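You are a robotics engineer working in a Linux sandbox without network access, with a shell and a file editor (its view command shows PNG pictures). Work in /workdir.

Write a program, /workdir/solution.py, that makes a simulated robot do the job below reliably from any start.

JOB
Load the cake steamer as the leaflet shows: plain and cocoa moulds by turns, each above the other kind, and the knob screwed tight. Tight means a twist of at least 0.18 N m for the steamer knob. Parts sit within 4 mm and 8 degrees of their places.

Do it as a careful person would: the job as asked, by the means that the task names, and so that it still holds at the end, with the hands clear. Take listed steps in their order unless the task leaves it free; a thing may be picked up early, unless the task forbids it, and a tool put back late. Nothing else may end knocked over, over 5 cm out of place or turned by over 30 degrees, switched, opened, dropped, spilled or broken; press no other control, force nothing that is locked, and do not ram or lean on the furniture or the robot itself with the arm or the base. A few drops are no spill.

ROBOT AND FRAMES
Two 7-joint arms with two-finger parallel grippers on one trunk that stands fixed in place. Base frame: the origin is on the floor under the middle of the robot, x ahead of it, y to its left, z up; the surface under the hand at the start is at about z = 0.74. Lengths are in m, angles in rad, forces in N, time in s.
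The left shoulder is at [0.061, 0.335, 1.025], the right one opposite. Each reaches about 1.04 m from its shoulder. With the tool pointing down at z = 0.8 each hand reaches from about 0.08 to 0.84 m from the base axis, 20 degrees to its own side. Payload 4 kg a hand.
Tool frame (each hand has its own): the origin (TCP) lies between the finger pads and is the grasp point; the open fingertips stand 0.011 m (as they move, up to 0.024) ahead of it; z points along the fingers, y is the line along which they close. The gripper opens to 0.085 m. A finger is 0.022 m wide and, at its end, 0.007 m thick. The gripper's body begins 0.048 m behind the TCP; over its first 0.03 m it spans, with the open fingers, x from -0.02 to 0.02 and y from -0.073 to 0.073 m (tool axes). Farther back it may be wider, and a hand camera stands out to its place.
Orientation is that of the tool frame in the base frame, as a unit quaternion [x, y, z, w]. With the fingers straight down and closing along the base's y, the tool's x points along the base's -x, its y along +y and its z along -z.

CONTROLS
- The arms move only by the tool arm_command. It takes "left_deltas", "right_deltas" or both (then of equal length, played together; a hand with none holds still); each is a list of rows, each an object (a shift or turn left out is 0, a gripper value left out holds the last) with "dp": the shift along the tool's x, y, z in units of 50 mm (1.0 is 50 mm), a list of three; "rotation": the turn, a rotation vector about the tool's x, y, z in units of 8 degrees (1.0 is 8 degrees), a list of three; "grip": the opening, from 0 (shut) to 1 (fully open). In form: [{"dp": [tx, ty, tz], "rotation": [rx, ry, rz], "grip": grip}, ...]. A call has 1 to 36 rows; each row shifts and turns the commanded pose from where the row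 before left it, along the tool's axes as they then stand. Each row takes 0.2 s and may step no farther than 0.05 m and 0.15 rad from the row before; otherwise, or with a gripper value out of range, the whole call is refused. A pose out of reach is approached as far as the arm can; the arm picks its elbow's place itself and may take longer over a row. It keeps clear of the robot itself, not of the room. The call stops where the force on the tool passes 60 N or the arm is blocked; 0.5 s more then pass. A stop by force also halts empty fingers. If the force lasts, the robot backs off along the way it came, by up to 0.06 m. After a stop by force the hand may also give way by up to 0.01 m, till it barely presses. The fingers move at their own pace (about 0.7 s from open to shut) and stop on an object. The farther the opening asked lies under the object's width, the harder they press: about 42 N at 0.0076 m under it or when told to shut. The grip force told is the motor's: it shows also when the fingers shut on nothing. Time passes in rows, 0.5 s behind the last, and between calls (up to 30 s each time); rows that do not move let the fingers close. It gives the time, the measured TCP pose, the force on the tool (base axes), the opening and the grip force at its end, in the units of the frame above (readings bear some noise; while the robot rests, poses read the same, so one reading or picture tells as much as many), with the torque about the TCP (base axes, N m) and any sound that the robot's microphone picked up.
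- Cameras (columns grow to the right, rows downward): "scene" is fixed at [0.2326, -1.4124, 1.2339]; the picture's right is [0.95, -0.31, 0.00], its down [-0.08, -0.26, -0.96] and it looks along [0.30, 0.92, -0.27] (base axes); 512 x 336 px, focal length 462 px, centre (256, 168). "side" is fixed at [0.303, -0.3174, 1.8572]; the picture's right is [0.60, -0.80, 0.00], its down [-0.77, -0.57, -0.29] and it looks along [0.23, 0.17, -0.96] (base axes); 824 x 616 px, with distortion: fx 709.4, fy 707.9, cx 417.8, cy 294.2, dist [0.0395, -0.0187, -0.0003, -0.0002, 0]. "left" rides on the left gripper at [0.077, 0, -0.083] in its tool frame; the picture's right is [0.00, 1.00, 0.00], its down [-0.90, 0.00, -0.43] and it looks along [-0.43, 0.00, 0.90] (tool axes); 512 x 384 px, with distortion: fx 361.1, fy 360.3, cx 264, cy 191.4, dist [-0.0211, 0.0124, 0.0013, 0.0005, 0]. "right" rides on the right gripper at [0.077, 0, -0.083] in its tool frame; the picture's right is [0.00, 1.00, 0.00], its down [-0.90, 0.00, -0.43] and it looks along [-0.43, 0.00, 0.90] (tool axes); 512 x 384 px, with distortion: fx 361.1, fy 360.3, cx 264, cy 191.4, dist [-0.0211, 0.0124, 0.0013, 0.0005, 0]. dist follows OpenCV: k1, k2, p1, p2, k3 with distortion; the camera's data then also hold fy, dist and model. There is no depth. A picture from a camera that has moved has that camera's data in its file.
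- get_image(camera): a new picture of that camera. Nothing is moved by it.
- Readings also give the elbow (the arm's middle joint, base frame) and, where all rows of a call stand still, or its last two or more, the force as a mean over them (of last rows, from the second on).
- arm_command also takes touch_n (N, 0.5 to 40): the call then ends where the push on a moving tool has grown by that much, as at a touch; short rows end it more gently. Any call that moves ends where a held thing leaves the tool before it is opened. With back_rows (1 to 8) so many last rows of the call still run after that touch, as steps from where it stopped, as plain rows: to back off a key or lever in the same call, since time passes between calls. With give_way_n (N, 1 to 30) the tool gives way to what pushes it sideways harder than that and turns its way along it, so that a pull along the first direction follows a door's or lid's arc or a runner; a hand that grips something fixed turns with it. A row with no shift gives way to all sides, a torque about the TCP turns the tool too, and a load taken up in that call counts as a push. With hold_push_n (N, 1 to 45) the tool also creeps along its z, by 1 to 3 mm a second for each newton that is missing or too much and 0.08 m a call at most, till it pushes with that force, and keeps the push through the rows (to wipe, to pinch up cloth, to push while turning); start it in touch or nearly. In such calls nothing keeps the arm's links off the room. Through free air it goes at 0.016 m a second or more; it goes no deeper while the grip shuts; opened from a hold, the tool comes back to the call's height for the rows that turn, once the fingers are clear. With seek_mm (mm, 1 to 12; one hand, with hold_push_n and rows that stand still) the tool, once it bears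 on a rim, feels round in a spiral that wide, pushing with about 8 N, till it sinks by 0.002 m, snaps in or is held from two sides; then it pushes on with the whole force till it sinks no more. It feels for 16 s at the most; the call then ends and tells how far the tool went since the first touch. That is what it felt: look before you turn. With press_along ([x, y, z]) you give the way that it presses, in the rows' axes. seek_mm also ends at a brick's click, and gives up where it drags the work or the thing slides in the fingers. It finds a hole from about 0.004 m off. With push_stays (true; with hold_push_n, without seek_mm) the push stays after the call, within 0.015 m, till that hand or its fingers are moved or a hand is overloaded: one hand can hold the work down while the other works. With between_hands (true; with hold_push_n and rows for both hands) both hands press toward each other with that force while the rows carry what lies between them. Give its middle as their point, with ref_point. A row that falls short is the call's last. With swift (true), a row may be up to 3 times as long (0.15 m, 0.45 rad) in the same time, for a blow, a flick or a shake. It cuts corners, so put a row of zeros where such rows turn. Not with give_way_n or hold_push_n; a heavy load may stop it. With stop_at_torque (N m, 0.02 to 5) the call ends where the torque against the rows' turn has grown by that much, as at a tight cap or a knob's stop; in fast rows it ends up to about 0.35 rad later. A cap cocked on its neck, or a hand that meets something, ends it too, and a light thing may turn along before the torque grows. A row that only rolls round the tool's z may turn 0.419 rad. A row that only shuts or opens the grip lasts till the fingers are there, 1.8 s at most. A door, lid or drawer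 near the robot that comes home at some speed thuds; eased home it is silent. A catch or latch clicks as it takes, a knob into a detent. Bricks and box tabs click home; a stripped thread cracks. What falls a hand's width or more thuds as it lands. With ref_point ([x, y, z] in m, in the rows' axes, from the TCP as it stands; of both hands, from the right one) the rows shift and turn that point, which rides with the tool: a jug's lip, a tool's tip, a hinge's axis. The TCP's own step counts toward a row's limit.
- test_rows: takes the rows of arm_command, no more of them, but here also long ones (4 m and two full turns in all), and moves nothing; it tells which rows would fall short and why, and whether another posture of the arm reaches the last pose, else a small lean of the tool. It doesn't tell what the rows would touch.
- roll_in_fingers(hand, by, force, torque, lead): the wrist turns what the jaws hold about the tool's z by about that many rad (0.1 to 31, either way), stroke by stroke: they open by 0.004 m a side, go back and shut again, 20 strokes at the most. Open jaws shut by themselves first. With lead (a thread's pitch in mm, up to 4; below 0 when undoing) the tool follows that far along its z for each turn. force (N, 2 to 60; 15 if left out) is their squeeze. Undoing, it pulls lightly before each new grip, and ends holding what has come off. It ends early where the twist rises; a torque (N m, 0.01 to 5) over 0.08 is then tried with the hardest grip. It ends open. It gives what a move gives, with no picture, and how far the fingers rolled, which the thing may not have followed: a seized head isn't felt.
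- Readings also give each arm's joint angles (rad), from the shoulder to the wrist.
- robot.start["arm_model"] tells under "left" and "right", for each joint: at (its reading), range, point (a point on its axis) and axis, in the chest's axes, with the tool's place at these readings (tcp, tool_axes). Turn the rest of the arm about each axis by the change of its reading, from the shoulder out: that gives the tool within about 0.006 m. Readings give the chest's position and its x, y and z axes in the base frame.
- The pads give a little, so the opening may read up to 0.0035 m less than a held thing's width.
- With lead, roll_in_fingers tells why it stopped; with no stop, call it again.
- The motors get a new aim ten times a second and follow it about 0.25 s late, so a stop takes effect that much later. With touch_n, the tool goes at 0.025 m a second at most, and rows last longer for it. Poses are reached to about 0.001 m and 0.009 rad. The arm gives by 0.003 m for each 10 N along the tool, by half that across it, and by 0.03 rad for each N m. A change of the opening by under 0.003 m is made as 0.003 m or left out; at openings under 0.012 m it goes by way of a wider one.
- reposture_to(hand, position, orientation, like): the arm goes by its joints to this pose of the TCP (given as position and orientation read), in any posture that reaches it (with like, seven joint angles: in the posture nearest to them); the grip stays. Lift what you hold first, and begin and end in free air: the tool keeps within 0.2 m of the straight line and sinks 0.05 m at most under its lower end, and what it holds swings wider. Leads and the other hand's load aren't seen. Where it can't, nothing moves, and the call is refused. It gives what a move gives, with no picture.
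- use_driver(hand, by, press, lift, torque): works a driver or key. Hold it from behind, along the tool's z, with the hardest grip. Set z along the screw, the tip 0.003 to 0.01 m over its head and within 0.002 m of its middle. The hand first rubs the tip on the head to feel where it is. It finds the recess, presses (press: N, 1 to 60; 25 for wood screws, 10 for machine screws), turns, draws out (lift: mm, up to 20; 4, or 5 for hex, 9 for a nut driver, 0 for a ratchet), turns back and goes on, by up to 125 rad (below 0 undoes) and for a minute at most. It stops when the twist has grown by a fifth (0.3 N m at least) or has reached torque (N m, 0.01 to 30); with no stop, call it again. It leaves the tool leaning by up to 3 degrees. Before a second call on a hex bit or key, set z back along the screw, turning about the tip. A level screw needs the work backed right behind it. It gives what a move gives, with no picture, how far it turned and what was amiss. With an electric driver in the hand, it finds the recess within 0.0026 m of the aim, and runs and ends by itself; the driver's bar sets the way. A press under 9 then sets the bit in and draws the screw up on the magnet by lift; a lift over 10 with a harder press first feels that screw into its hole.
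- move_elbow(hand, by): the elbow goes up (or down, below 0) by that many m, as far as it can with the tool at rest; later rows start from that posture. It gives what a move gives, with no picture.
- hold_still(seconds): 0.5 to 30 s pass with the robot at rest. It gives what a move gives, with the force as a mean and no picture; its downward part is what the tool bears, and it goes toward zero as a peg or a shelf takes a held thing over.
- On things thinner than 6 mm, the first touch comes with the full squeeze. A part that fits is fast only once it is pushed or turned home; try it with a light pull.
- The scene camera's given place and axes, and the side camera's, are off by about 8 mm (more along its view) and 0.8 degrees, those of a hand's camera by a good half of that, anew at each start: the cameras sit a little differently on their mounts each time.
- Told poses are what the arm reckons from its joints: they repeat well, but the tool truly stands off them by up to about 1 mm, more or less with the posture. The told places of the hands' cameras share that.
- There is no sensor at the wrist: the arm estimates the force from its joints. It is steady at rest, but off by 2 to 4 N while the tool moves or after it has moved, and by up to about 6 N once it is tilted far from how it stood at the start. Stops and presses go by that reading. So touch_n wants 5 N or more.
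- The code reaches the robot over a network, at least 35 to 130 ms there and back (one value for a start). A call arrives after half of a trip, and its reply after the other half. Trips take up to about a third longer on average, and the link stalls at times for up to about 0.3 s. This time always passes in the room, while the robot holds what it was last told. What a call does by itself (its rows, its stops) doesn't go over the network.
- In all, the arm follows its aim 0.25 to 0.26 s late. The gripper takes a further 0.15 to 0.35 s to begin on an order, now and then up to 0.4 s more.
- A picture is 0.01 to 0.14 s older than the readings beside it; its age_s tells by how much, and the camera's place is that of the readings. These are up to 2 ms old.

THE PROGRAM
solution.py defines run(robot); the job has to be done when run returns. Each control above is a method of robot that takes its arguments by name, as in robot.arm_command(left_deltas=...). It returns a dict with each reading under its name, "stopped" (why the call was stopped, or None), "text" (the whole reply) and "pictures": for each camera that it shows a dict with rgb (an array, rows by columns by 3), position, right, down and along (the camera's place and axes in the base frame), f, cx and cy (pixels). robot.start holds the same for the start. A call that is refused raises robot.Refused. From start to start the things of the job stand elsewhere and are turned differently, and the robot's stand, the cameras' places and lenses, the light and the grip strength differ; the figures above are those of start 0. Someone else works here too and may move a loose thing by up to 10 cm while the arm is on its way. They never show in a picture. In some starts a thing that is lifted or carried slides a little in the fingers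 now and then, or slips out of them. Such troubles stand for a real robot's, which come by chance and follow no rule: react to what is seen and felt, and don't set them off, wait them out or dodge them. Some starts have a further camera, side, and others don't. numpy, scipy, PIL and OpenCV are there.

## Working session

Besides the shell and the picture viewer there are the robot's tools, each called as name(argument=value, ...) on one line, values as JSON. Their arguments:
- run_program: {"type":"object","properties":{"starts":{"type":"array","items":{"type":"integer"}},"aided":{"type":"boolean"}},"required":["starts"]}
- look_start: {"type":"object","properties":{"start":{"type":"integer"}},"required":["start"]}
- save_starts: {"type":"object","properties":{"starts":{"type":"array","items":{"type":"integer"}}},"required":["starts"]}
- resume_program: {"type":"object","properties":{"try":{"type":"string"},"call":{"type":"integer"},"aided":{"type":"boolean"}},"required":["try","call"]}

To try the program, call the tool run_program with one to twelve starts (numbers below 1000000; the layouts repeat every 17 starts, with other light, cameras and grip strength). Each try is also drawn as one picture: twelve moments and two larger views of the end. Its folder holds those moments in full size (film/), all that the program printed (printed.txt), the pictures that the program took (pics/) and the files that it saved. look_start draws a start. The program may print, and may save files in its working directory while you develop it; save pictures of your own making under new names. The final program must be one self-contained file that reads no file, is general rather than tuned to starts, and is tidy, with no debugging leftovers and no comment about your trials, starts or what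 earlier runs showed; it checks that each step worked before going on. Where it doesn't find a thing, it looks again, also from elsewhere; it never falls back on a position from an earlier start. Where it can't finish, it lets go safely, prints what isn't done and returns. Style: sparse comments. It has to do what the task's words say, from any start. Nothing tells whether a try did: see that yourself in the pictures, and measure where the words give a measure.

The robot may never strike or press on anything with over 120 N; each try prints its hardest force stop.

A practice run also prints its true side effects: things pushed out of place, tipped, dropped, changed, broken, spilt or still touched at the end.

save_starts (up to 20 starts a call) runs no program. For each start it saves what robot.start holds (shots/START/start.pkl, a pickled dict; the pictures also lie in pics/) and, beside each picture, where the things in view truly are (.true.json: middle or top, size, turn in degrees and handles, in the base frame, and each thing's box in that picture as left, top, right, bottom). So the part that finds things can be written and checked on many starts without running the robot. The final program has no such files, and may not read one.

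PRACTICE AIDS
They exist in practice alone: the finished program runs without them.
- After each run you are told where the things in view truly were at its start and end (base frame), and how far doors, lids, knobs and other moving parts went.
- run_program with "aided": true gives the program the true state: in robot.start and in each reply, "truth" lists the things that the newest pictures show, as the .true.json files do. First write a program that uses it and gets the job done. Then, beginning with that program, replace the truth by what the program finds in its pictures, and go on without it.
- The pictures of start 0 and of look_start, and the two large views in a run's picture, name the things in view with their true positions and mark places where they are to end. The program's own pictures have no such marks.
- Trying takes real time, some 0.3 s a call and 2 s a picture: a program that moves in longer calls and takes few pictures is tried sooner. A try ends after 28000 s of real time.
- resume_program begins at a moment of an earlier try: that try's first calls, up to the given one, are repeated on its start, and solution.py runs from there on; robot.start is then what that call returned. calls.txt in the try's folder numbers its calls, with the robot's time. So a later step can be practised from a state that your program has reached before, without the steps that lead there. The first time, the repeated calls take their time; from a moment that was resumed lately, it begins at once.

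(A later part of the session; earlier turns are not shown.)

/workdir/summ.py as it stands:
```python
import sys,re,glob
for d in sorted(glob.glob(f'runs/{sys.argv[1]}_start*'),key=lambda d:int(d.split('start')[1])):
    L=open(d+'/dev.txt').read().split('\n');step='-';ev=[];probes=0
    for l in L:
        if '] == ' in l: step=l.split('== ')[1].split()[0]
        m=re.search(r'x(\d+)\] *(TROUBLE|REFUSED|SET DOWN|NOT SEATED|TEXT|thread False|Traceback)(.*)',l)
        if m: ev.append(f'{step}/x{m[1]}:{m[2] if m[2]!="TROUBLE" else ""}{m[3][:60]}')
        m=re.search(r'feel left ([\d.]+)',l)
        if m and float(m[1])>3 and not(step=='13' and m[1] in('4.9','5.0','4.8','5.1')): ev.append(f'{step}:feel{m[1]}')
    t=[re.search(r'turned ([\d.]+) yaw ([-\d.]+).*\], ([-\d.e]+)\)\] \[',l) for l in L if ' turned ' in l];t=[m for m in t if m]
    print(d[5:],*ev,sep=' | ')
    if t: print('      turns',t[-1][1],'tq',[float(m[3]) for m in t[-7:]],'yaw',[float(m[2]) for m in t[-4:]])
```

run_program(starts=[102,112,113,114,115,116,117,118,119,120,121,122], aided=true)

```text
start 102: the program ran to its end; ended at 967 s after 514 calls; force stops 0; side effects: none; picture: runs/028_start102/film.png
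truly, at the start (base frame, m): steamer stand middle [0.646, -0.144, 0.834], turned 4.0 degrees; steamer tier middle [0.717, 0.155, 0.753], turned -90.0 degrees; drip cover middle [0.71, -0.498, 0.757], turned 79.0 degrees; spacer tube middle [0.61, 0.08, 0.761], turned 85.0 degrees; spacer tube middle [0.659, -0.353, 0.761], turned 180.0 degrees; grip sleeve middle [0.796, -0.01, 0.754], turned 80.0 degrees; plain batter mould middle [0.542, 0.116, 0.76], turned -164.0 degrees; cocoa batter mould middle [0.55, 0.011, 0.76], turned 134.0 degrees; cocoa batter mould middle [0.65, 0.018, 0.76], turned -90.0 degrees; plain batter mould middle [0.539, 0.212, 0.76], turned -11.0 degrees; cocoa batter mould middle [0.58, -0.349, 0.76], turned 161.0 degrees; plain batter mould middle [0.565, -0.535, 0.76], turned -90.0 degrees; plain batter mould middle [0.565, -0.445, 0.76], turned -90.0 degrees; cocoa batter mould middle [0.413, -0.412, 0.756], turned -82.0 degrees; steamer knob middle [0.777, -0.345, 0.753], turned -90.0 degrees; black baking tray middle [0.665, 0.11, 0.746], turned -90.0 degrees
truly, at the end (base frame, m): steamer stand middle [0.644, -0.143, 0.834], turned 1.0 degrees; steamer tier middle [0.644, -0.144, 0.829], turned -90.0 degrees; drip cover middle [0.644, -0.144, 0.885], turned 83.0 degrees; spacer tube middle [0.645, -0.144, 0.803], turned 82.0 degrees; spacer tube middle [0.644, -0.144, 0.855], turned 177.0 degrees; grip sleeve middle [0.644, -0.144, 0.908], turned 76.0 degrees; plain batter mould middle [0.683, -0.181, 0.822], turned -168.0 degrees; cocoa batter mould middle [0.683, -0.181, 0.771], turned 131.0 degrees; cocoa batter mould middle [0.607, -0.107, 0.771], turned -93.0 degrees; plain batter mould middle [0.681, -0.105, 0.771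], turned -14.0 degrees; cocoa batter mould middle [0.608, -0.182, 0.822], turned 156.0 degrees; plain batter mould middle [0.607, -0.181, 0.771], turned -93.0 degrees; plain batter mould middle [0.606, -0.108, 0.822], turned -93.0 degrees; cocoa batter mould middle [0.68, -0.106, 0.822], turned -136.0 degrees; steamer knob middle [0.644, -0.143, 0.927], turned -119.0 degrees; checked tea towel middle [0.657, 0.374, 0.762], its own corners [[0.574, 0.446, 0.745], [0.574, 0.313, 0.745], [0.73, 0.306, 0.78], [0.7, 0.446, 0.746]], 21% lying open

start 112: the program ran to its end; ended at 927 s after 500 calls; force stops 0; side effects: none; picture: runs/028_start112/film.png
truly, at the start (base frame, m): steamer stand middle [0.601, -0.125, 0.834], turned -94.0 degrees; steamer tier middle [0.667, 0.205, 0.753], turned -90.0 degrees; drip cover middle [0.657, -0.44, 0.757], turned -87.0 degrees; spacer tube middle [0.678, 0.089, 0.761], turned 7.0 degrees; spacer tube middle [0.689, -0.297, 0.761], turned -77.0 degrees; grip sleeve middle [0.737, 0.002, 0.75], turned -107.0 degrees; plain batter mould middle [0.515, 0.165, 0.76], turned -90.0 degrees; cocoa batter mould middle [0.515, 0.075, 0.76], turned -90.0 degrees; cocoa batter mould middle [0.611, 0.05, 0.76], turned 44.0 degrees; plain batter mould middle [0.525, 0.242, 0.76], turned -31.0 degrees; cocoa batter mould middle [0.582, -0.307, 0.76], turned -87.0 degrees; plain batter mould middle [0.483, -0.506, 0.76], turned 173.0 degrees; plain batter mould middle [0.486, -0.395, 0.76], turned -173.0 degrees; cocoa batter mould middle [0.498, -0.319, 0.76], turned -87.0 degrees; steamer knob middle [0.737, -0.186, 0.749], turned 73.0 degrees; black baking tray middle [0.615, 0.16, 0.746], turned -90.0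 degrees
truly, at the end (base frame, m): steamer stand middle [0.601, -0.124, 0.834], turned -95.0 degrees; steamer tier middle [0.601, -0.124, 0.829], turned -95.0 degrees; drip cover middle [0.602, -0.124, 0.885], turned -79.0 degrees; spacer tube middle [0.601, -0.123, 0.803], turned 4.0 degrees; spacer tube middle [0.601, -0.123, 0.855], turned -79.0 degrees; grip sleeve middle [0.602, -0.124, 0.908], turned -109.0 degrees; plain batter mould middle [0.641, -0.092, 0.771], turned -90.0 degrees; cocoa batter mould middle [0.642, -0.089, 0.822], turned -90.0 degrees; cocoa batter mould middle [0.567, -0.085, 0.771], turned 44.0 degrees; plain batter mould middle [0.567, -0.083, 0.822], turned -32.0 degrees; cocoa batter mould middle [0.561, -0.158, 0.822], turned -87.0 degrees; plain batter mould middle [0.561, -0.158, 0.771], turned 172.0 degrees; plain batter mould middle [0.635, -0.163, 0.822], turned -174.0 degrees; cocoa batter mould middle [0.634, -0.165, 0.771], turned -85.0 degrees; steamer knob middle [0.601, -0.124, 0.927], turned 47.0 degrees; checked tea towel middle [0.607, 0.425, 0.762], its own corners [[0.524, 0.496, 0.745], [0.524, 0.364, 0.745], [0.679, 0.356, 0.78], [0.649, 0.496, 0.746]], 21% lying open

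start 113: the program ran to its end; ended at 999 s after 545 calls; force stops 0; side effects: none; picture: runs/028_start113/film.png
truly, at the start (base frame, m): steamer stand middle [0.617, -0.09, 0.834], turned -90.0 degrees; steamer tier middle [0.669, 0.285, 0.753], turned 175.0 degrees; drip cover middle [0.667, -0.385, 0.757], turned -90.0 degrees; spacer tube middle [0.663, 0.133, 0.761], turned -90.0 degrees; spacer tube middle [0.685, -0.218, 0.761], turned 156.0 degrees; grip sleeve middle [0.739, -0.017, 0.75], turned -88.0 degrees; plain batter mould middle [0.508, 0.234, 0.76], turned -90.0 degrees; cocoa batter mould middle [0.488, 0.151, 0.76], turned 103.0 degrees; cocoa batter mould middle [0.593, 0.136, 0.76], turned -90.0 degrees; plain batter mould middle [0.509, 0.324, 0.76], turned -90.0 degrees; cocoa batter mould middle [0.6, -0.248, 0.76], turned -90.0 degrees; plain batter mould middle [0.515, -0.435, 0.76], turned -90.0 degrees; plain batter mould middle [0.515, -0.345, 0.76], turned -90.0 degrees; cocoa batter mould middle [0.515, -0.255, 0.76], turned -90.0 degrees; steamer knob middle [0.727, -0.245, 0.753], turned -90.0 degrees; brown baking tray middle [0.615, -0.34, 0.746], turned -90.0 degrees
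truly, at the end (base frame, m): steamer stand middle [0.617, -0.09, 0.834], turned -90.0 degrees; steamer tier middle [0.618, -0.09, 0.829], turned 90.0 degrees; drip cover middle [0.618, -0.09, 0.885], turned -91.0 degrees; spacer tube middle [0.618, -0.089, 0.855], turned -91.0 degrees; spacer tube middle [0.618, -0.09, 0.803], turned 155.0 degrees; grip sleeve middle [0.618, -0.09, 0.908], turned -88.0 degrees; plain batter mould middle [0.58, -0.052, 0.822], turned -91.0 degrees; cocoa batter mould middle [0.656, -0.053, 0.822], turned 83.0 degrees; cocoa batter mould middle [0.581, -0.053, 0.771], turned -100.0 degrees; plain batter mould middle [0.654, -0.053, 0.771], turned -90.0 degrees; cocoa batter mould middle [0.654, -0.127, 0.771], turned -91.0 degrees; plain batter mould middle [0.58, -0.127, 0.771], turned -90.0 degrees; plain batter mould middle [0.655, -0.128, 0.822], turned -94.0 degrees; cocoa batter mould middle [0.58, -0.128, 0.822], turned -90.0 degrees; steamer knob middle [0.617, -0.09, 0.927], turned -122.0 degrees; checked tea towel middle [0.607, 0.474, 0.762], its own corners [[0.524, 0.546, 0.745], [0.524, 0.413, 0.745], [0.68, 0.406, 0.78], [0.65, 0.546, 0.746]], 21% lying open

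start 114: the program ran to its end; ended at 974 s after 531 calls; force stops 0; side effects: none; picture: runs/028_start114/film.png
truly, at the start (base frame, m): steamer stand middle [0.625, -0.013, 0.834], turned -98.0 degrees; steamer tier middle [0.667, 0.305, 0.753], turned -90.0 degrees; drip cover middle [0.667, -0.335, 0.757], turned -90.0 degrees; spacer tube middle [0.681, 0.15, 0.761], turned -43.0 degrees; spacer tube middle [0.677, -0.224, 0.761], turned 93.0 degrees; grip sleeve middle [0.727, 0.165, 0.754], turned -90.0 degrees; plain batter mould middle [0.515, 0.265, 0.76], turned -90.0 degrees; cocoa batter mould middle [0.515, 0.175, 0.76], turned -90.0 degrees; cocoa batter mould middle [0.618, 0.147, 0.76], turned 123.0 degrees; plain batter mould middle [0.515, 0.355, 0.76], turned -90.0 degrees; cocoa batter mould middle [0.6, -0.198, 0.76], turned -90.0 degrees; plain batter mould middle [0.496, -0.404, 0.76], turned 149.0 degrees; plain batter mould middle [0.5, -0.292, 0.76], turned -79.0 degrees; cocoa batter mould middle [0.52, -0.175, 0.76], turned 99.0 degrees; steamer knob middle [0.727, -0.195, 0.753], turned -90.0 degrees; black baking tray middle [0.615, 0.26, 0.746], turned -90.0 degrees
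truly, at the end (base frame, m): steamer stand middle [0.625, -0.012, 0.834], turned -99.0 degrees; steamer tier middle [0.625, -0.013, 0.829], turned 170.0 degrees; drip cover middle [0.624, -0.012, 0.885], turned -93.0 degrees; spacer tube middle [0.625, -0.012, 0.855], turned -44.0 degrees; spacer tube middle [0.625, -0.012, 0.803], turned 93.0 degrees; grip sleeve middle [0.625, -0.013, 0.908], turned -94.0 degrees; plain batter mould middle [0.667, 0.018, 0.771], turned -91.0 degrees; cocoa batter mould middle [0.583, -0.043, 0.822], turned -92.0 degrees; cocoa batter mould middle [0.668, 0.017, 0.822], turned 111.0 degrees; plain batter mould middle [0.594, 0.031, 0.822], turned -92.0 degrees; cocoa batter mould middle [0.655, -0.055, 0.771], turned -91.0 degrees; plain batter mould middle [0.582, -0.043, 0.771], turned 153.0 degrees; plain batter mould middle [0.656, -0.056, 0.822], turned -71.0 degrees; cocoa batter mould middle [0.594, 0.03, 0.771], turned 116.0 degrees; steamer knob middle [0.625, -0.012, 0.927], turned -117.0 degrees; checked tea towel middle [0.607, 0.524, 0.762], its own corners [[0.524, 0.596, 0.745], [0.524, 0.463, 0.745], [0.68, 0.456, 0.78], [0.65, 0.596, 0.746]], 21% lying open

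start 115: the program ran to its end; ended at 959 s after 497 calls; force stops 0; side effects: none; picture: runs/028_start115/film.png
truly, at the start (base frame, m): steamer stand middle [0.646, 0.002, 0.834], turned 97.0 degrees; steamer tier middle [0.767, 0.305, 0.753], turned -90.0 degrees; drip cover middle [0.767, -0.335, 0.757], turned -90.0 degrees; spacer tube middle [0.785, 0.143, 0.761], turned -143.0 degrees; spacer tube middle [0.644, -0.215, 0.761], turned 131.0 degrees; grip sleeve middle [0.827, 0.165, 0.754], turned -90.0 degrees; plain batter mould middle [0.615, 0.265, 0.76], turned -90.0 degrees; cocoa batter mould middle [0.615, 0.175, 0.76], turned -90.0 degrees; cocoa batter mould middle [0.7, 0.168, 0.76], turned -90.0 degrees; plain batter mould middle [0.589, 0.362, 0.76], turned -130.0 degrees; cocoa batter mould middle [0.7, -0.198, 0.76], turned -90.0 degrees; plain batter mould middle [0.615, -0.385, 0.76], turned -90.0 degrees; plain batter mould middle [0.606, -0.293, 0.76], turned 67.0 degrees; cocoa batter mould middle [0.529, -0.187, 0.756], turned -38.0 degrees; steamer knob middle [0.827, -0.195, 0.753], turned -90.0 degrees; black baking tray middle [0.715, 0.26, 0.746], turned -90.0 degrees
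truly, at the end (base frame, m): steamer stand middle [0.645, 0.002, 0.834], turned 97.0 degrees; steamer tier middle [0.646, 0.002, 0.829], turned -82.0 degrees; drip cover middle [0.645, 0.002, 0.885], turned -89.0 degrees; spacer tube middle [0.645, 0.001, 0.855], turned 176.0 degrees; spacer tube middle [0.646, 0.002, 0.803], turned 130.0 degrees; grip sleeve middle [0.645, 0.002, 0.908], turned -93.0 degrees; plain batter mould middle [0.677, 0.044, 0.771], turned -91.0 degrees; cocoa batter mould middle [0.615, -0.039, 0.822], turned -90.0 degrees; cocoa batter mould middle [0.678, 0.043, 0.822], turned -91.0 degrees; plain batter mould middle [0.603, 0.033, 0.822], turned -130.0 degrees; cocoa batter mould middle [0.605, 0.034, 0.771], turned -91.0 degrees; plain batter mould middle [0.613, -0.04, 0.771], turned -91.0 degrees; plain batter mould middle [0.687, -0.03, 0.822], turned 68.0 degrees; cocoa batter mould middle [0.687, -0.029, 0.771], turned -38.0 degrees; steamer knob middle [0.645, 0.002, 0.927], turned -121.0 degrees; checked tea towel middle [0.707, 0.525, 0.762], its own corners [[0.624, 0.596, 0.745], [0.624, 0.464, 0.745], [0.779, 0.456, 0.78], [0.749, 0.596, 0.746]], 21% lying open

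start 116: the program ran to its end; ended at 948 s after 509 calls; force stops 0; side effects: none; picture: runs/028_start116/film.png
truly, at the start (base frame, m): steamer stand middle [0.619, -0.061, 0.834], turned 84.0 degrees; steamer tier middle [0.717, 0.255, 0.753], turned -90.0 degrees; drip cover middle [0.717, -0.385, 0.757], turned -90.0 degrees; spacer tube middle [0.72, 0.115, 0.761], turned -90.0 degrees; spacer tube middle [0.726, -0.228, 0.761], turned 147.0 degrees; grip sleeve middle [0.777, 0.094, 0.754], turned 123.0 degrees; plain batter mould middle [0.556, 0.232, 0.76], turned 9.0 degrees; cocoa batter mould middle [0.544, 0.131, 0.76], turned -35.0 degrees; cocoa batter mould middle [0.66, 0.099, 0.76], turned 132.0 degrees; plain batter mould middle [0.565, 0.305, 0.76], turned -90.0 degrees; cocoa batter mould middle [0.65, -0.248, 0.76], turned -90.0 degrees; plain batter mould middle [0.579, -0.445, 0.76], turned -95.0 degrees; plain batter mould middle [0.552, -0.34, 0.76], turned 38.0 degrees; cocoa batter mould middle [0.555, -0.245, 0.76], turned -66.0 degrees; steamer knob middle [0.787, -0.232, 0.753], turned -55.0 degrees; black baking tray middle [0.665, 0.21, 0.746], turned -90.0 degrees
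truly, at the end (base frame, m): steamer stand middle [0.62, -0.06, 0.834], turned 76.0 degrees; steamer tier middle [0.62, -0.059, 0.829], turned -105.0 degrees; drip cover middle [0.62, -0.059, 0.885], turned -101.0 degrees; spacer tube middle [0.62, -0.06, 0.855], turned -99.0 degrees; spacer tube middle [0.62, -0.059, 0.803], turned 138.0 degrees; grip sleeve middle [0.621, -0.06, 0.908], turned 113.0 degrees; plain batter mould middle [0.666, -0.032, 0.771], turned 1.0 degrees; cocoa batter mould middle [0.666, -0.032, 0.822], turned -44.0 degrees; cocoa batter mould middle [0.594, -0.015, 0.771], turned 124.0 degrees; plain batter mould middle [0.594, -0.014, 0.822], turned -99.0 degrees; cocoa batter mould middle [0.575, -0.087, 0.822], turned -98.0 degrees; plain batter mould middle [0.574, -0.087, 0.771], turned -102.0 degrees; plain batter mould middle [0.647, -0.105, 0.822], turned 39.0 degrees; cocoa batter mould middle [0.647, -0.106, 0.771], turned -73.0 degrees; steamer knob middle [0.62, -0.06, 0.927], turned -94.0 degrees; checked tea towel middle [0.657, 0.474, 0.762], its own corners [[0.574, 0.546, 0.745], [0.574, 0.413, 0.745], [0.73, 0.406, 0.78], [0.7, 0.546, 0.746]], 21% lying open

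start 117: the program ran to its end; ended at 1682 s after 895 calls; force stops 0; side effects: none; picture: runs/028_start117/film.png
truly, at the start (base frame, m): steamer stand middle [0.601, -0.061, 0.834], turned -93.0 degrees; steamer tier middle [0.667, 0.255, 0.753], turned -90.0 degrees; drip cover middle [0.667, -0.385, 0.757], turned -90.0 degrees; spacer tube middle [0.67, 0.115, 0.761], turned -90.0 degrees; spacer tube middle [0.548, -0.257, 0.761], turned 119.0 degrees; grip sleeve middle [0.727, 0.115, 0.754], turned -90.0 degrees; plain batter mould middle [0.497, 0.218, 0.76], turned -93.0 degrees; cocoa batter mould middle [0.515, 0.125, 0.76], turned -90.0 degrees; cocoa batter mould middle [0.6, 0.118, 0.76], turned -90.0 degrees; plain batter mould middle [0.522, 0.329, 0.76], turned -134.0 degrees; cocoa batter mould middle [0.639, -0.24, 0.76], turned -70.0 degrees; plain batter mould middle [0.503, -0.452, 0.76], turned 139.0 degrees; plain batter mould middle [0.533, -0.342, 0.76], turned -9.0 degrees; cocoa batter mould middle [0.424, -0.212, 0.756], turned 149.0 degrees; steamer knob middle [0.734, -0.14, 0.749], turned -41.0 degrees; black baking tray middle [0.615, 0.21, 0.746], turned -90.0 degrees
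truly, at the end (base frame, m): steamer stand middle [0.601, -0.059, 0.834], turned -93.0 degrees; steamer tier middle [0.601, -0.06, 0.829], turned -93.0 degrees; drip cover middle [0.667, -0.385, 0.757], turned -90.0 degrees; spacer tube middle [0.67, 0.115, 0.761], turned -90.0 degrees; spacer tube middle [0.601, -0.059, 0.803], turned 119.0 degrees; grip sleeve middle [0.727, 0.115, 0.754], turned -90.0 degrees; plain batter mould middle [0.568, -0.021, 0.823], turned -91.0 degrees; cocoa batter mould middle [0.564, -0.094, 0.822], turned -88.0 degrees; cocoa batter mould middle [0.497, -0.102, 0.767], turned 107.0 degrees; plain batter mould middle [0.64, -0.024, 0.771], turned -135.0 degrees; cocoa batter mould middle [0.568, -0.02, 0.771], turned -70.0 degrees; plain batter mould middle [0.562, -0.095, 0.771], turned 140.0 degrees; plain batter mould middle [0.637, -0.099, 0.823], turned -10.0 degrees; cocoa batter mould middle [0.636, -0.1, 0.771], turned 149.0 degrees; steamer knob middle [0.734, -0.14, 0.749], turned -41.0 degrees; checked tea towel middle [0.607, 0.475, 0.762], its own corners [[0.524, 0.546, 0.745], [0.524, 0.414, 0.745], [0.679, 0.406, 0.78], [0.649, 0.546, 0.746]], 21% lying open
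Stopped: no cocoa was found within reach.
Not done: putting in the cocoa, putting in the spacer, putting in the cover, putting in the sleeve, putting in the knob, screwing the knob tight

start 118: the program ran to its end; ended at 912 s after 485 calls; force stops 0; side effects: none; picture: runs/028_start118/film.png
truly, at the start (base frame, m): steamer stand middle [0.555, -0.049, 0.834], turned 5.0 degrees; steamer tier middle [0.667, 0.255, 0.753], turned -90.0 degrees; drip cover middle [0.667, -0.385, 0.757], turned -90.0 degrees; spacer tube middle [0.687, 0.107, 0.761], turned 32.0 degrees; spacer tube middle [0.662, -0.253, 0.761], turned -31.0 degrees; grip sleeve middle [0.732, 0.107, 0.754], turned 46.0 degrees; plain batter mould middle [0.515, 0.215, 0.76], turned -90.0 degrees; cocoa batter mould middle [0.515, 0.125, 0.76], turned -90.0 degrees; cocoa batter mould middle [0.6, 0.118, 0.76], turned -90.0 degrees; plain batter mould middle [0.49, 0.321, 0.76], turned 0.0 degrees; cocoa batter mould middle [0.579, -0.236, 0.76], turned 102.0 degrees; plain batter mould middle [0.515, -0.435, 0.76], turned -90.0 degrees; plain batter mould middle [0.515, -0.345, 0.76], turned -90.0 degrees; cocoa batter mould middle [0.495, -0.229, 0.76], turned -10.0 degrees; steamer knob middle [0.727, -0.245, 0.753], turned -90.0 degrees; black baking tray middle [0.615, 0.21, 0.746], turned -90.0 degrees
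truly, at the end (base frame, m): steamer stand middle [0.556, -0.049, 0.834], turned 5.0 degrees; steamer tier middle [0.556, -0.049, 0.829], turned -85.0 degrees; drip cover middle [0.556, -0.048, 0.885], turned -91.0 degrees; spacer tube middle [0.556, -0.049, 0.855], turned 12.0 degrees; spacer tube middle [0.556, -0.048, 0.803], turned -32.0 degrees; grip sleeve middle [0.556, -0.049, 0.908], turned 43.0 degrees; plain batter mould middle [0.516, -0.014, 0.822], turned -91.0 degrees; cocoa batter mould middle [0.591, -0.009, 0.822], turned -91.0 degrees; cocoa batter mould middle [0.517, -0.016, 0.771], turned -91.0 degrees; plain batter mould middle [0.589, -0.009, 0.771], turned 0.0 degrees; cocoa batter mould middle [0.523, -0.09, 0.822], turned 100.0 degrees; plain batter mould middle [0.523, -0.088, 0.77], turned -90.0 degrees; plain batter mould middle [0.596, -0.083, 0.822], turned -94.0 degrees; cocoa batter mould middle [0.596, -0.082, 0.77], turned -10.0 degrees; steamer knob middle [0.556, -0.049, 0.927], turned -121.0 degrees; checked tea towel middle [0.607, 0.474, 0.762], its own corners [[0.524, 0.546, 0.745], [0.524, 0.413, 0.745], [0.68, 0.406, 0.78], [0.65, 0.546, 0.746]], 21% lying open

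start 119: the program ran to its end; ended at 908 s after 498 calls; force stops 0; side effects: none; picture: runs/028_start119/film.png
truly, at the start (base frame, m): steamer stand middle [0.646, -0.144, 0.834], turned 4.0 degrees; steamer tier middle [0.717, 0.155, 0.753], turned -90.0 degrees; drip cover middle [0.71, -0.498, 0.757], turned 79.0 degrees; spacer tube middle [0.61, 0.08, 0.761], turned 85.0 degrees; spacer tube middle [0.659, -0.353, 0.761], turned 180.0 degrees; grip sleeve middle [0.796, -0.01, 0.754], turned 80.0 degrees; plain batter mould middle [0.542, 0.116, 0.76], turned -164.0 degrees; cocoa batter mould middle [0.55, 0.011, 0.76], turned 135.0 degrees; cocoa batter mould middle [0.65, 0.018, 0.76], turned -90.0 degrees; plain batter mould middle [0.539, 0.212, 0.76], turned -11.0 degrees; cocoa batter mould middle [0.58, -0.349, 0.76], turned 161.0 degrees; plain batter mould middle [0.565, -0.535, 0.76], turned -90.0 degrees; plain batter mould middle [0.565, -0.445, 0.76], turned -90.0 degrees; cocoa batter mould middle [0.413, -0.412, 0.756], turned -82.0 degrees; steamer knob middle [0.777, -0.345, 0.753], turned -90.0 degrees; black baking tray middle [0.665, 0.11, 0.746], turned -90.0 degrees
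truly, at the end (base frame, m): steamer stand middle [0.646, -0.145, 0.834], turned -1.0 degrees; steamer tier middle [0.647, -0.145, 0.829], turned -92.0 degrees; drip cover middle [0.647, -0.146, 0.885], turned 82.0 degrees; spacer tube middle [0.646, -0.145, 0.803], turned 80.0 degrees; spacer tube middle [0.646, -0.146, 0.855], turned 174.0 degrees; grip sleeve middle [0.646, -0.145, 0.908], turned 73.0 degrees; plain batter mould middle [0.684, -0.183, 0.822], turned -169.0 degrees; cocoa batter mould middle [0.609, -0.182, 0.822], turned 130.0 degrees; cocoa batter mould middle [0.61, -0.108, 0.771], turned -96.0 degrees; plain batter mould middle [0.685, -0.109, 0.771], turned -17.0 degrees; cocoa batter mould middle [0.682, -0.182, 0.771], turned 155.0 degrees; plain batter mould middle [0.608, -0.181, 0.771], turned -96.0 degrees; plain batter mould middle [0.612, -0.106, 0.822], turned -96.0 degrees; cocoa batter mould middle [0.685, -0.109, 0.822], turned -138.0 degrees; steamer knob middle [0.646, -0.145, 0.927], turned -123.0 degrees; checked tea towel middle [0.657, 0.375, 0.762], its own corners [[0.574, 0.446, 0.745], [0.574, 0.314, 0.745], [0.729, 0.306, 0.78], [0.699, 0.446, 0.746]], 21% lying open

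start 120: the program ran to its end; ended at 924 s after 520 calls; force stops 0; side effects: none; picture: runs/028_start120/film.png
truly, at the start (base frame, m): steamer stand middle [0.685, -0.036, 0.834], turned 85.0 degrees; steamer tier middle [0.767, 0.305, 0.753], turned -90.0 degrees; drip cover middle [0.767, -0.335, 0.757], turned -90.0 degrees; spacer tube middle [0.756, 0.131, 0.761], turned 102.0 degrees; spacer tube middle [0.762, -0.212, 0.761], turned 99.0 degrees; grip sleeve middle [0.827, 0.165, 0.754], turned -90.0 degrees; plain batter mould middle [0.616, 0.281, 0.76], turned -93.0 degrees; cocoa batter mould middle [0.588, 0.174, 0.76], turned -29.0 degrees; cocoa batter mould middle [0.683, 0.176, 0.76], turned 11.0 degrees; plain batter mould middle [0.615, 0.355, 0.76], turned -90.0 degrees; cocoa batter mould middle [0.7, -0.198, 0.76], turned -90.0 degrees; plain batter mould middle [0.615, -0.385, 0.76], turned -90.0 degrees; plain batter mould middle [0.602, -0.312, 0.76], turned -163.0 degrees; cocoa batter mould middle [0.52, -0.174, 0.756], turned -47.0 degrees; steamer knob middle [0.834, -0.076, 0.749], turned -69.0 degrees; brown baking tray middle [0.715, -0.29, 0.746], turned -90.0 degrees
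truly, at the end (base frame, m): steamer stand middle [0.686, -0.036, 0.834], turned 85.0 degrees; steamer tier middle [0.686, -0.036, 0.829], turned -95.0 degrees; drip cover middle [0.685, -0.037, 0.885], turned -92.0 degrees; spacer tube middle [0.686, -0.036, 0.855], turned 101.0 degrees; spacer tube middle [0.686, -0.036, 0.803], turned 98.0 degrees; grip sleeve middle [0.686, -0.037, 0.908], turned -93.0 degrees; plain batter mould middle [0.652, 0.003, 0.822], turned -92.0 degrees; cocoa batter mould middle [0.647, -0.069, 0.822], turned -29.0 degrees; cocoa batter mould middle [0.727, -0.003, 0.822], turned 10.0 degrees; plain batter mould middle [0.725, -0.004, 0.771], turned -90.0 degrees; cocoa batter mould middle [0.652, 0.004, 0.771], turned -90.0 degrees; plain batter mould middle [0.721, -0.077, 0.822], turned -82.0 degrees; plain batter mould middle [0.645, -0.069, 0.771], turned -164.0 degrees; cocoa batter mould middle [0.72, -0.075, 0.771], turned -47.0 degrees; steamer knob middle [0.686, -0.036, 0.927], turned 34.0 degrees; checked tea towel middle [0.707, 0.525, 0.762], its own corners [[0.624, 0.596, 0.745], [0.624, 0.464, 0.745], [0.779, 0.456, 0.78], [0.749, 0.596, 0.746]], 21% lying open

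start 121: the program ran to its end; ended at 875 s after 475 calls; force stops 0; side effects: none; picture: runs/028_start121/film.png
truly, at the start (base frame, m): steamer stand middle [0.622, -0.062, 0.834], turned 81.0 degrees; steamer tier middle [0.656, 0.275, 0.753], turned -91.0 degrees; drip cover middle [0.667, -0.385, 0.757], turned -90.0 degrees; spacer tube middle [0.669, 0.123, 0.761], turned 114.0 degrees; spacer tube middle [0.673, -0.218, 0.761], turned 160.0 degrees; grip sleeve middle [0.73, 0.139, 0.754], turned -96.0 degrees; plain batter mould middle [0.503, 0.239, 0.76], turned -91.0 degrees; cocoa batter mould middle [0.501, 0.149, 0.76], turned -91.0 degrees; cocoa batter mould middle [0.586, 0.14, 0.76], turned -91.0 degrees; plain batter mould middle [0.495, 0.313, 0.76], turned 162.0 degrees; cocoa batter mould middle [0.609, -0.227, 0.76], turned -122.0 degrees; plain batter mould middle [0.515, -0.435, 0.76], turned -90.0 degrees; plain batter mould middle [0.534, -0.326, 0.76], turned -85.0 degrees; cocoa batter mould middle [0.379, -0.242, 0.756], turned -1.0 degrees; steamer knob middle [0.727, -0.245, 0.753], turned -90.0 degrees; brown baking tray middle [0.615, -0.34, 0.746], turned -90.0 degrees
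truly, at the end (base frame, m): steamer stand middle [0.621, -0.062, 0.834], turned 81.0 degrees; steamer tier middle [0.622, -0.062, 0.829], turned 170.0 degrees; drip cover middle [0.621, -0.063, 0.885], turned -93.0 degrees; spacer tube middle [0.621, -0.062, 0.855], turned 114.0 degrees; spacer tube middle [0.621, -0.063, 0.803], turned 159.0 degrees; grip sleeve middle [0.622, -0.063, 0.908], turned -93.0 degrees; plain batter mould middle [0.59, -0.019, 0.822], turned -92.0 degrees; cocoa batter mould middle [0.579, -0.092, 0.822], turned -91.0 degrees; cocoa batter mould middle [0.592, -0.02, 0.771], turned -112.0 degrees; plain batter mould middle [0.663, -0.032, 0.771], turned 160.0 degrees; cocoa batter mould middle [0.653, -0.104, 0.771], turned -122.0 degrees; plain batter mould middle [0.58, -0.093, 0.771], turned -90.0 degrees; plain batter mould middle [0.652, -0.105, 0.822], turned -76.0 degrees; cocoa batter mould middle [0.664, -0.031, 0.822], turned -91.0 degrees; steamer knob middle [0.621, -0.062, 0.927], turned -120.0 degrees; checked tea towel middle [0.607, 0.474, 0.762], its own corners [[0.524, 0.546, 0.745], [0.524, 0.413, 0.745], [0.68, 0.406, 0.78], [0.65, 0.546, 0.746]], 21% lying open

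start 122: the program ran to its end; ended at 1014 s after 532 calls; force stops 0; side effects: none; picture: runs/028_start122/film.png
truly, at the start (base frame, m): steamer stand middle [0.651, -0.076, 0.834], turned 81.0 degrees; steamer tier middle [0.667, 0.255, 0.753], turned -90.0 degrees; drip cover middle [0.667, -0.385, 0.757], turned -90.0 degrees; spacer tube middle [0.665, 0.104, 0.761], turned -57.0 degrees; spacer tube middle [0.67, -0.245, 0.761], turned -90.0 degrees; grip sleeve middle [0.727, 0.1, 0.754], turned -179.0 degrees; plain batter mould middle [0.515, 0.215, 0.76], turned -90.0 degrees; cocoa batter mould middle [0.5, 0.095, 0.76], turned -170.0 degrees; cocoa batter mould middle [0.597, 0.092, 0.76], turned -113.0 degrees; plain batter mould middle [0.515, 0.305, 0.76], turned -90.0 degrees; cocoa batter mould middle [0.6, -0.248, 0.76], turned -90.0 degrees; plain batter mould middle [0.515, -0.435, 0.76], turned -90.0 degrees; plain batter mould middle [0.528, -0.347, 0.76], turned -36.0 degrees; cocoa batter mould middle [0.408, -0.229, 0.756], turned 110.0 degrees; steamer knob middle [0.739, -0.231, 0.753], turned 147.0 degrees; black baking tray middle [0.615, 0.21, 0.746], turned -90.0 degrees
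truly, at the end (base frame, m): steamer stand middle [0.651, -0.077, 0.834], turned 81.0 degrees; steamer tier middle [0.651, -0.077, 0.829], turned -99.0 degrees; drip cover middle [0.652, -0.077, 0.885], turned -84.0 degrees; spacer tube middle [0.652, -0.077, 0.855], turned -60.0 degrees; spacer tube middle [0.652, -0.077, 0.803], turned -89.0 degrees; grip sleeve middle [0.651, -0.076, 0.908], turned 179.0 degrees; plain batter mould middle [0.692, -0.046, 0.771], turned -90.0 degrees; cocoa batter mould middle [0.683, -0.12, 0.771], turned -172.0 degrees; cocoa batter mould middle [0.621, -0.035, 0.771], turned -113.0 degrees; plain batter mould middle [0.62, -0.035, 0.822], turned -92.0 degrees; cocoa batter mould middle [0.61, -0.109, 0.822], turned -94.0 degrees; plain batter mould middle [0.609, -0.108, 0.771], turned -90.0 degrees; plain batter mould middle [0.683, -0.12, 0.822], turned -31.0 degrees; cocoa batter mould middle [0.693, -0.046, 0.822], turned 30.0 degrees; steamer knob middle [0.651, -0.077, 0.927], turned 122.0 degrees; checked tea towel middle [0.607, 0.475, 0.762], its own corners [[0.524, 0.546, 0.745], [0.524, 0.414, 0.745], [0.679, 0.406, 0.78], [0.649, 0.546, 0.746]], 21% lying open
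```

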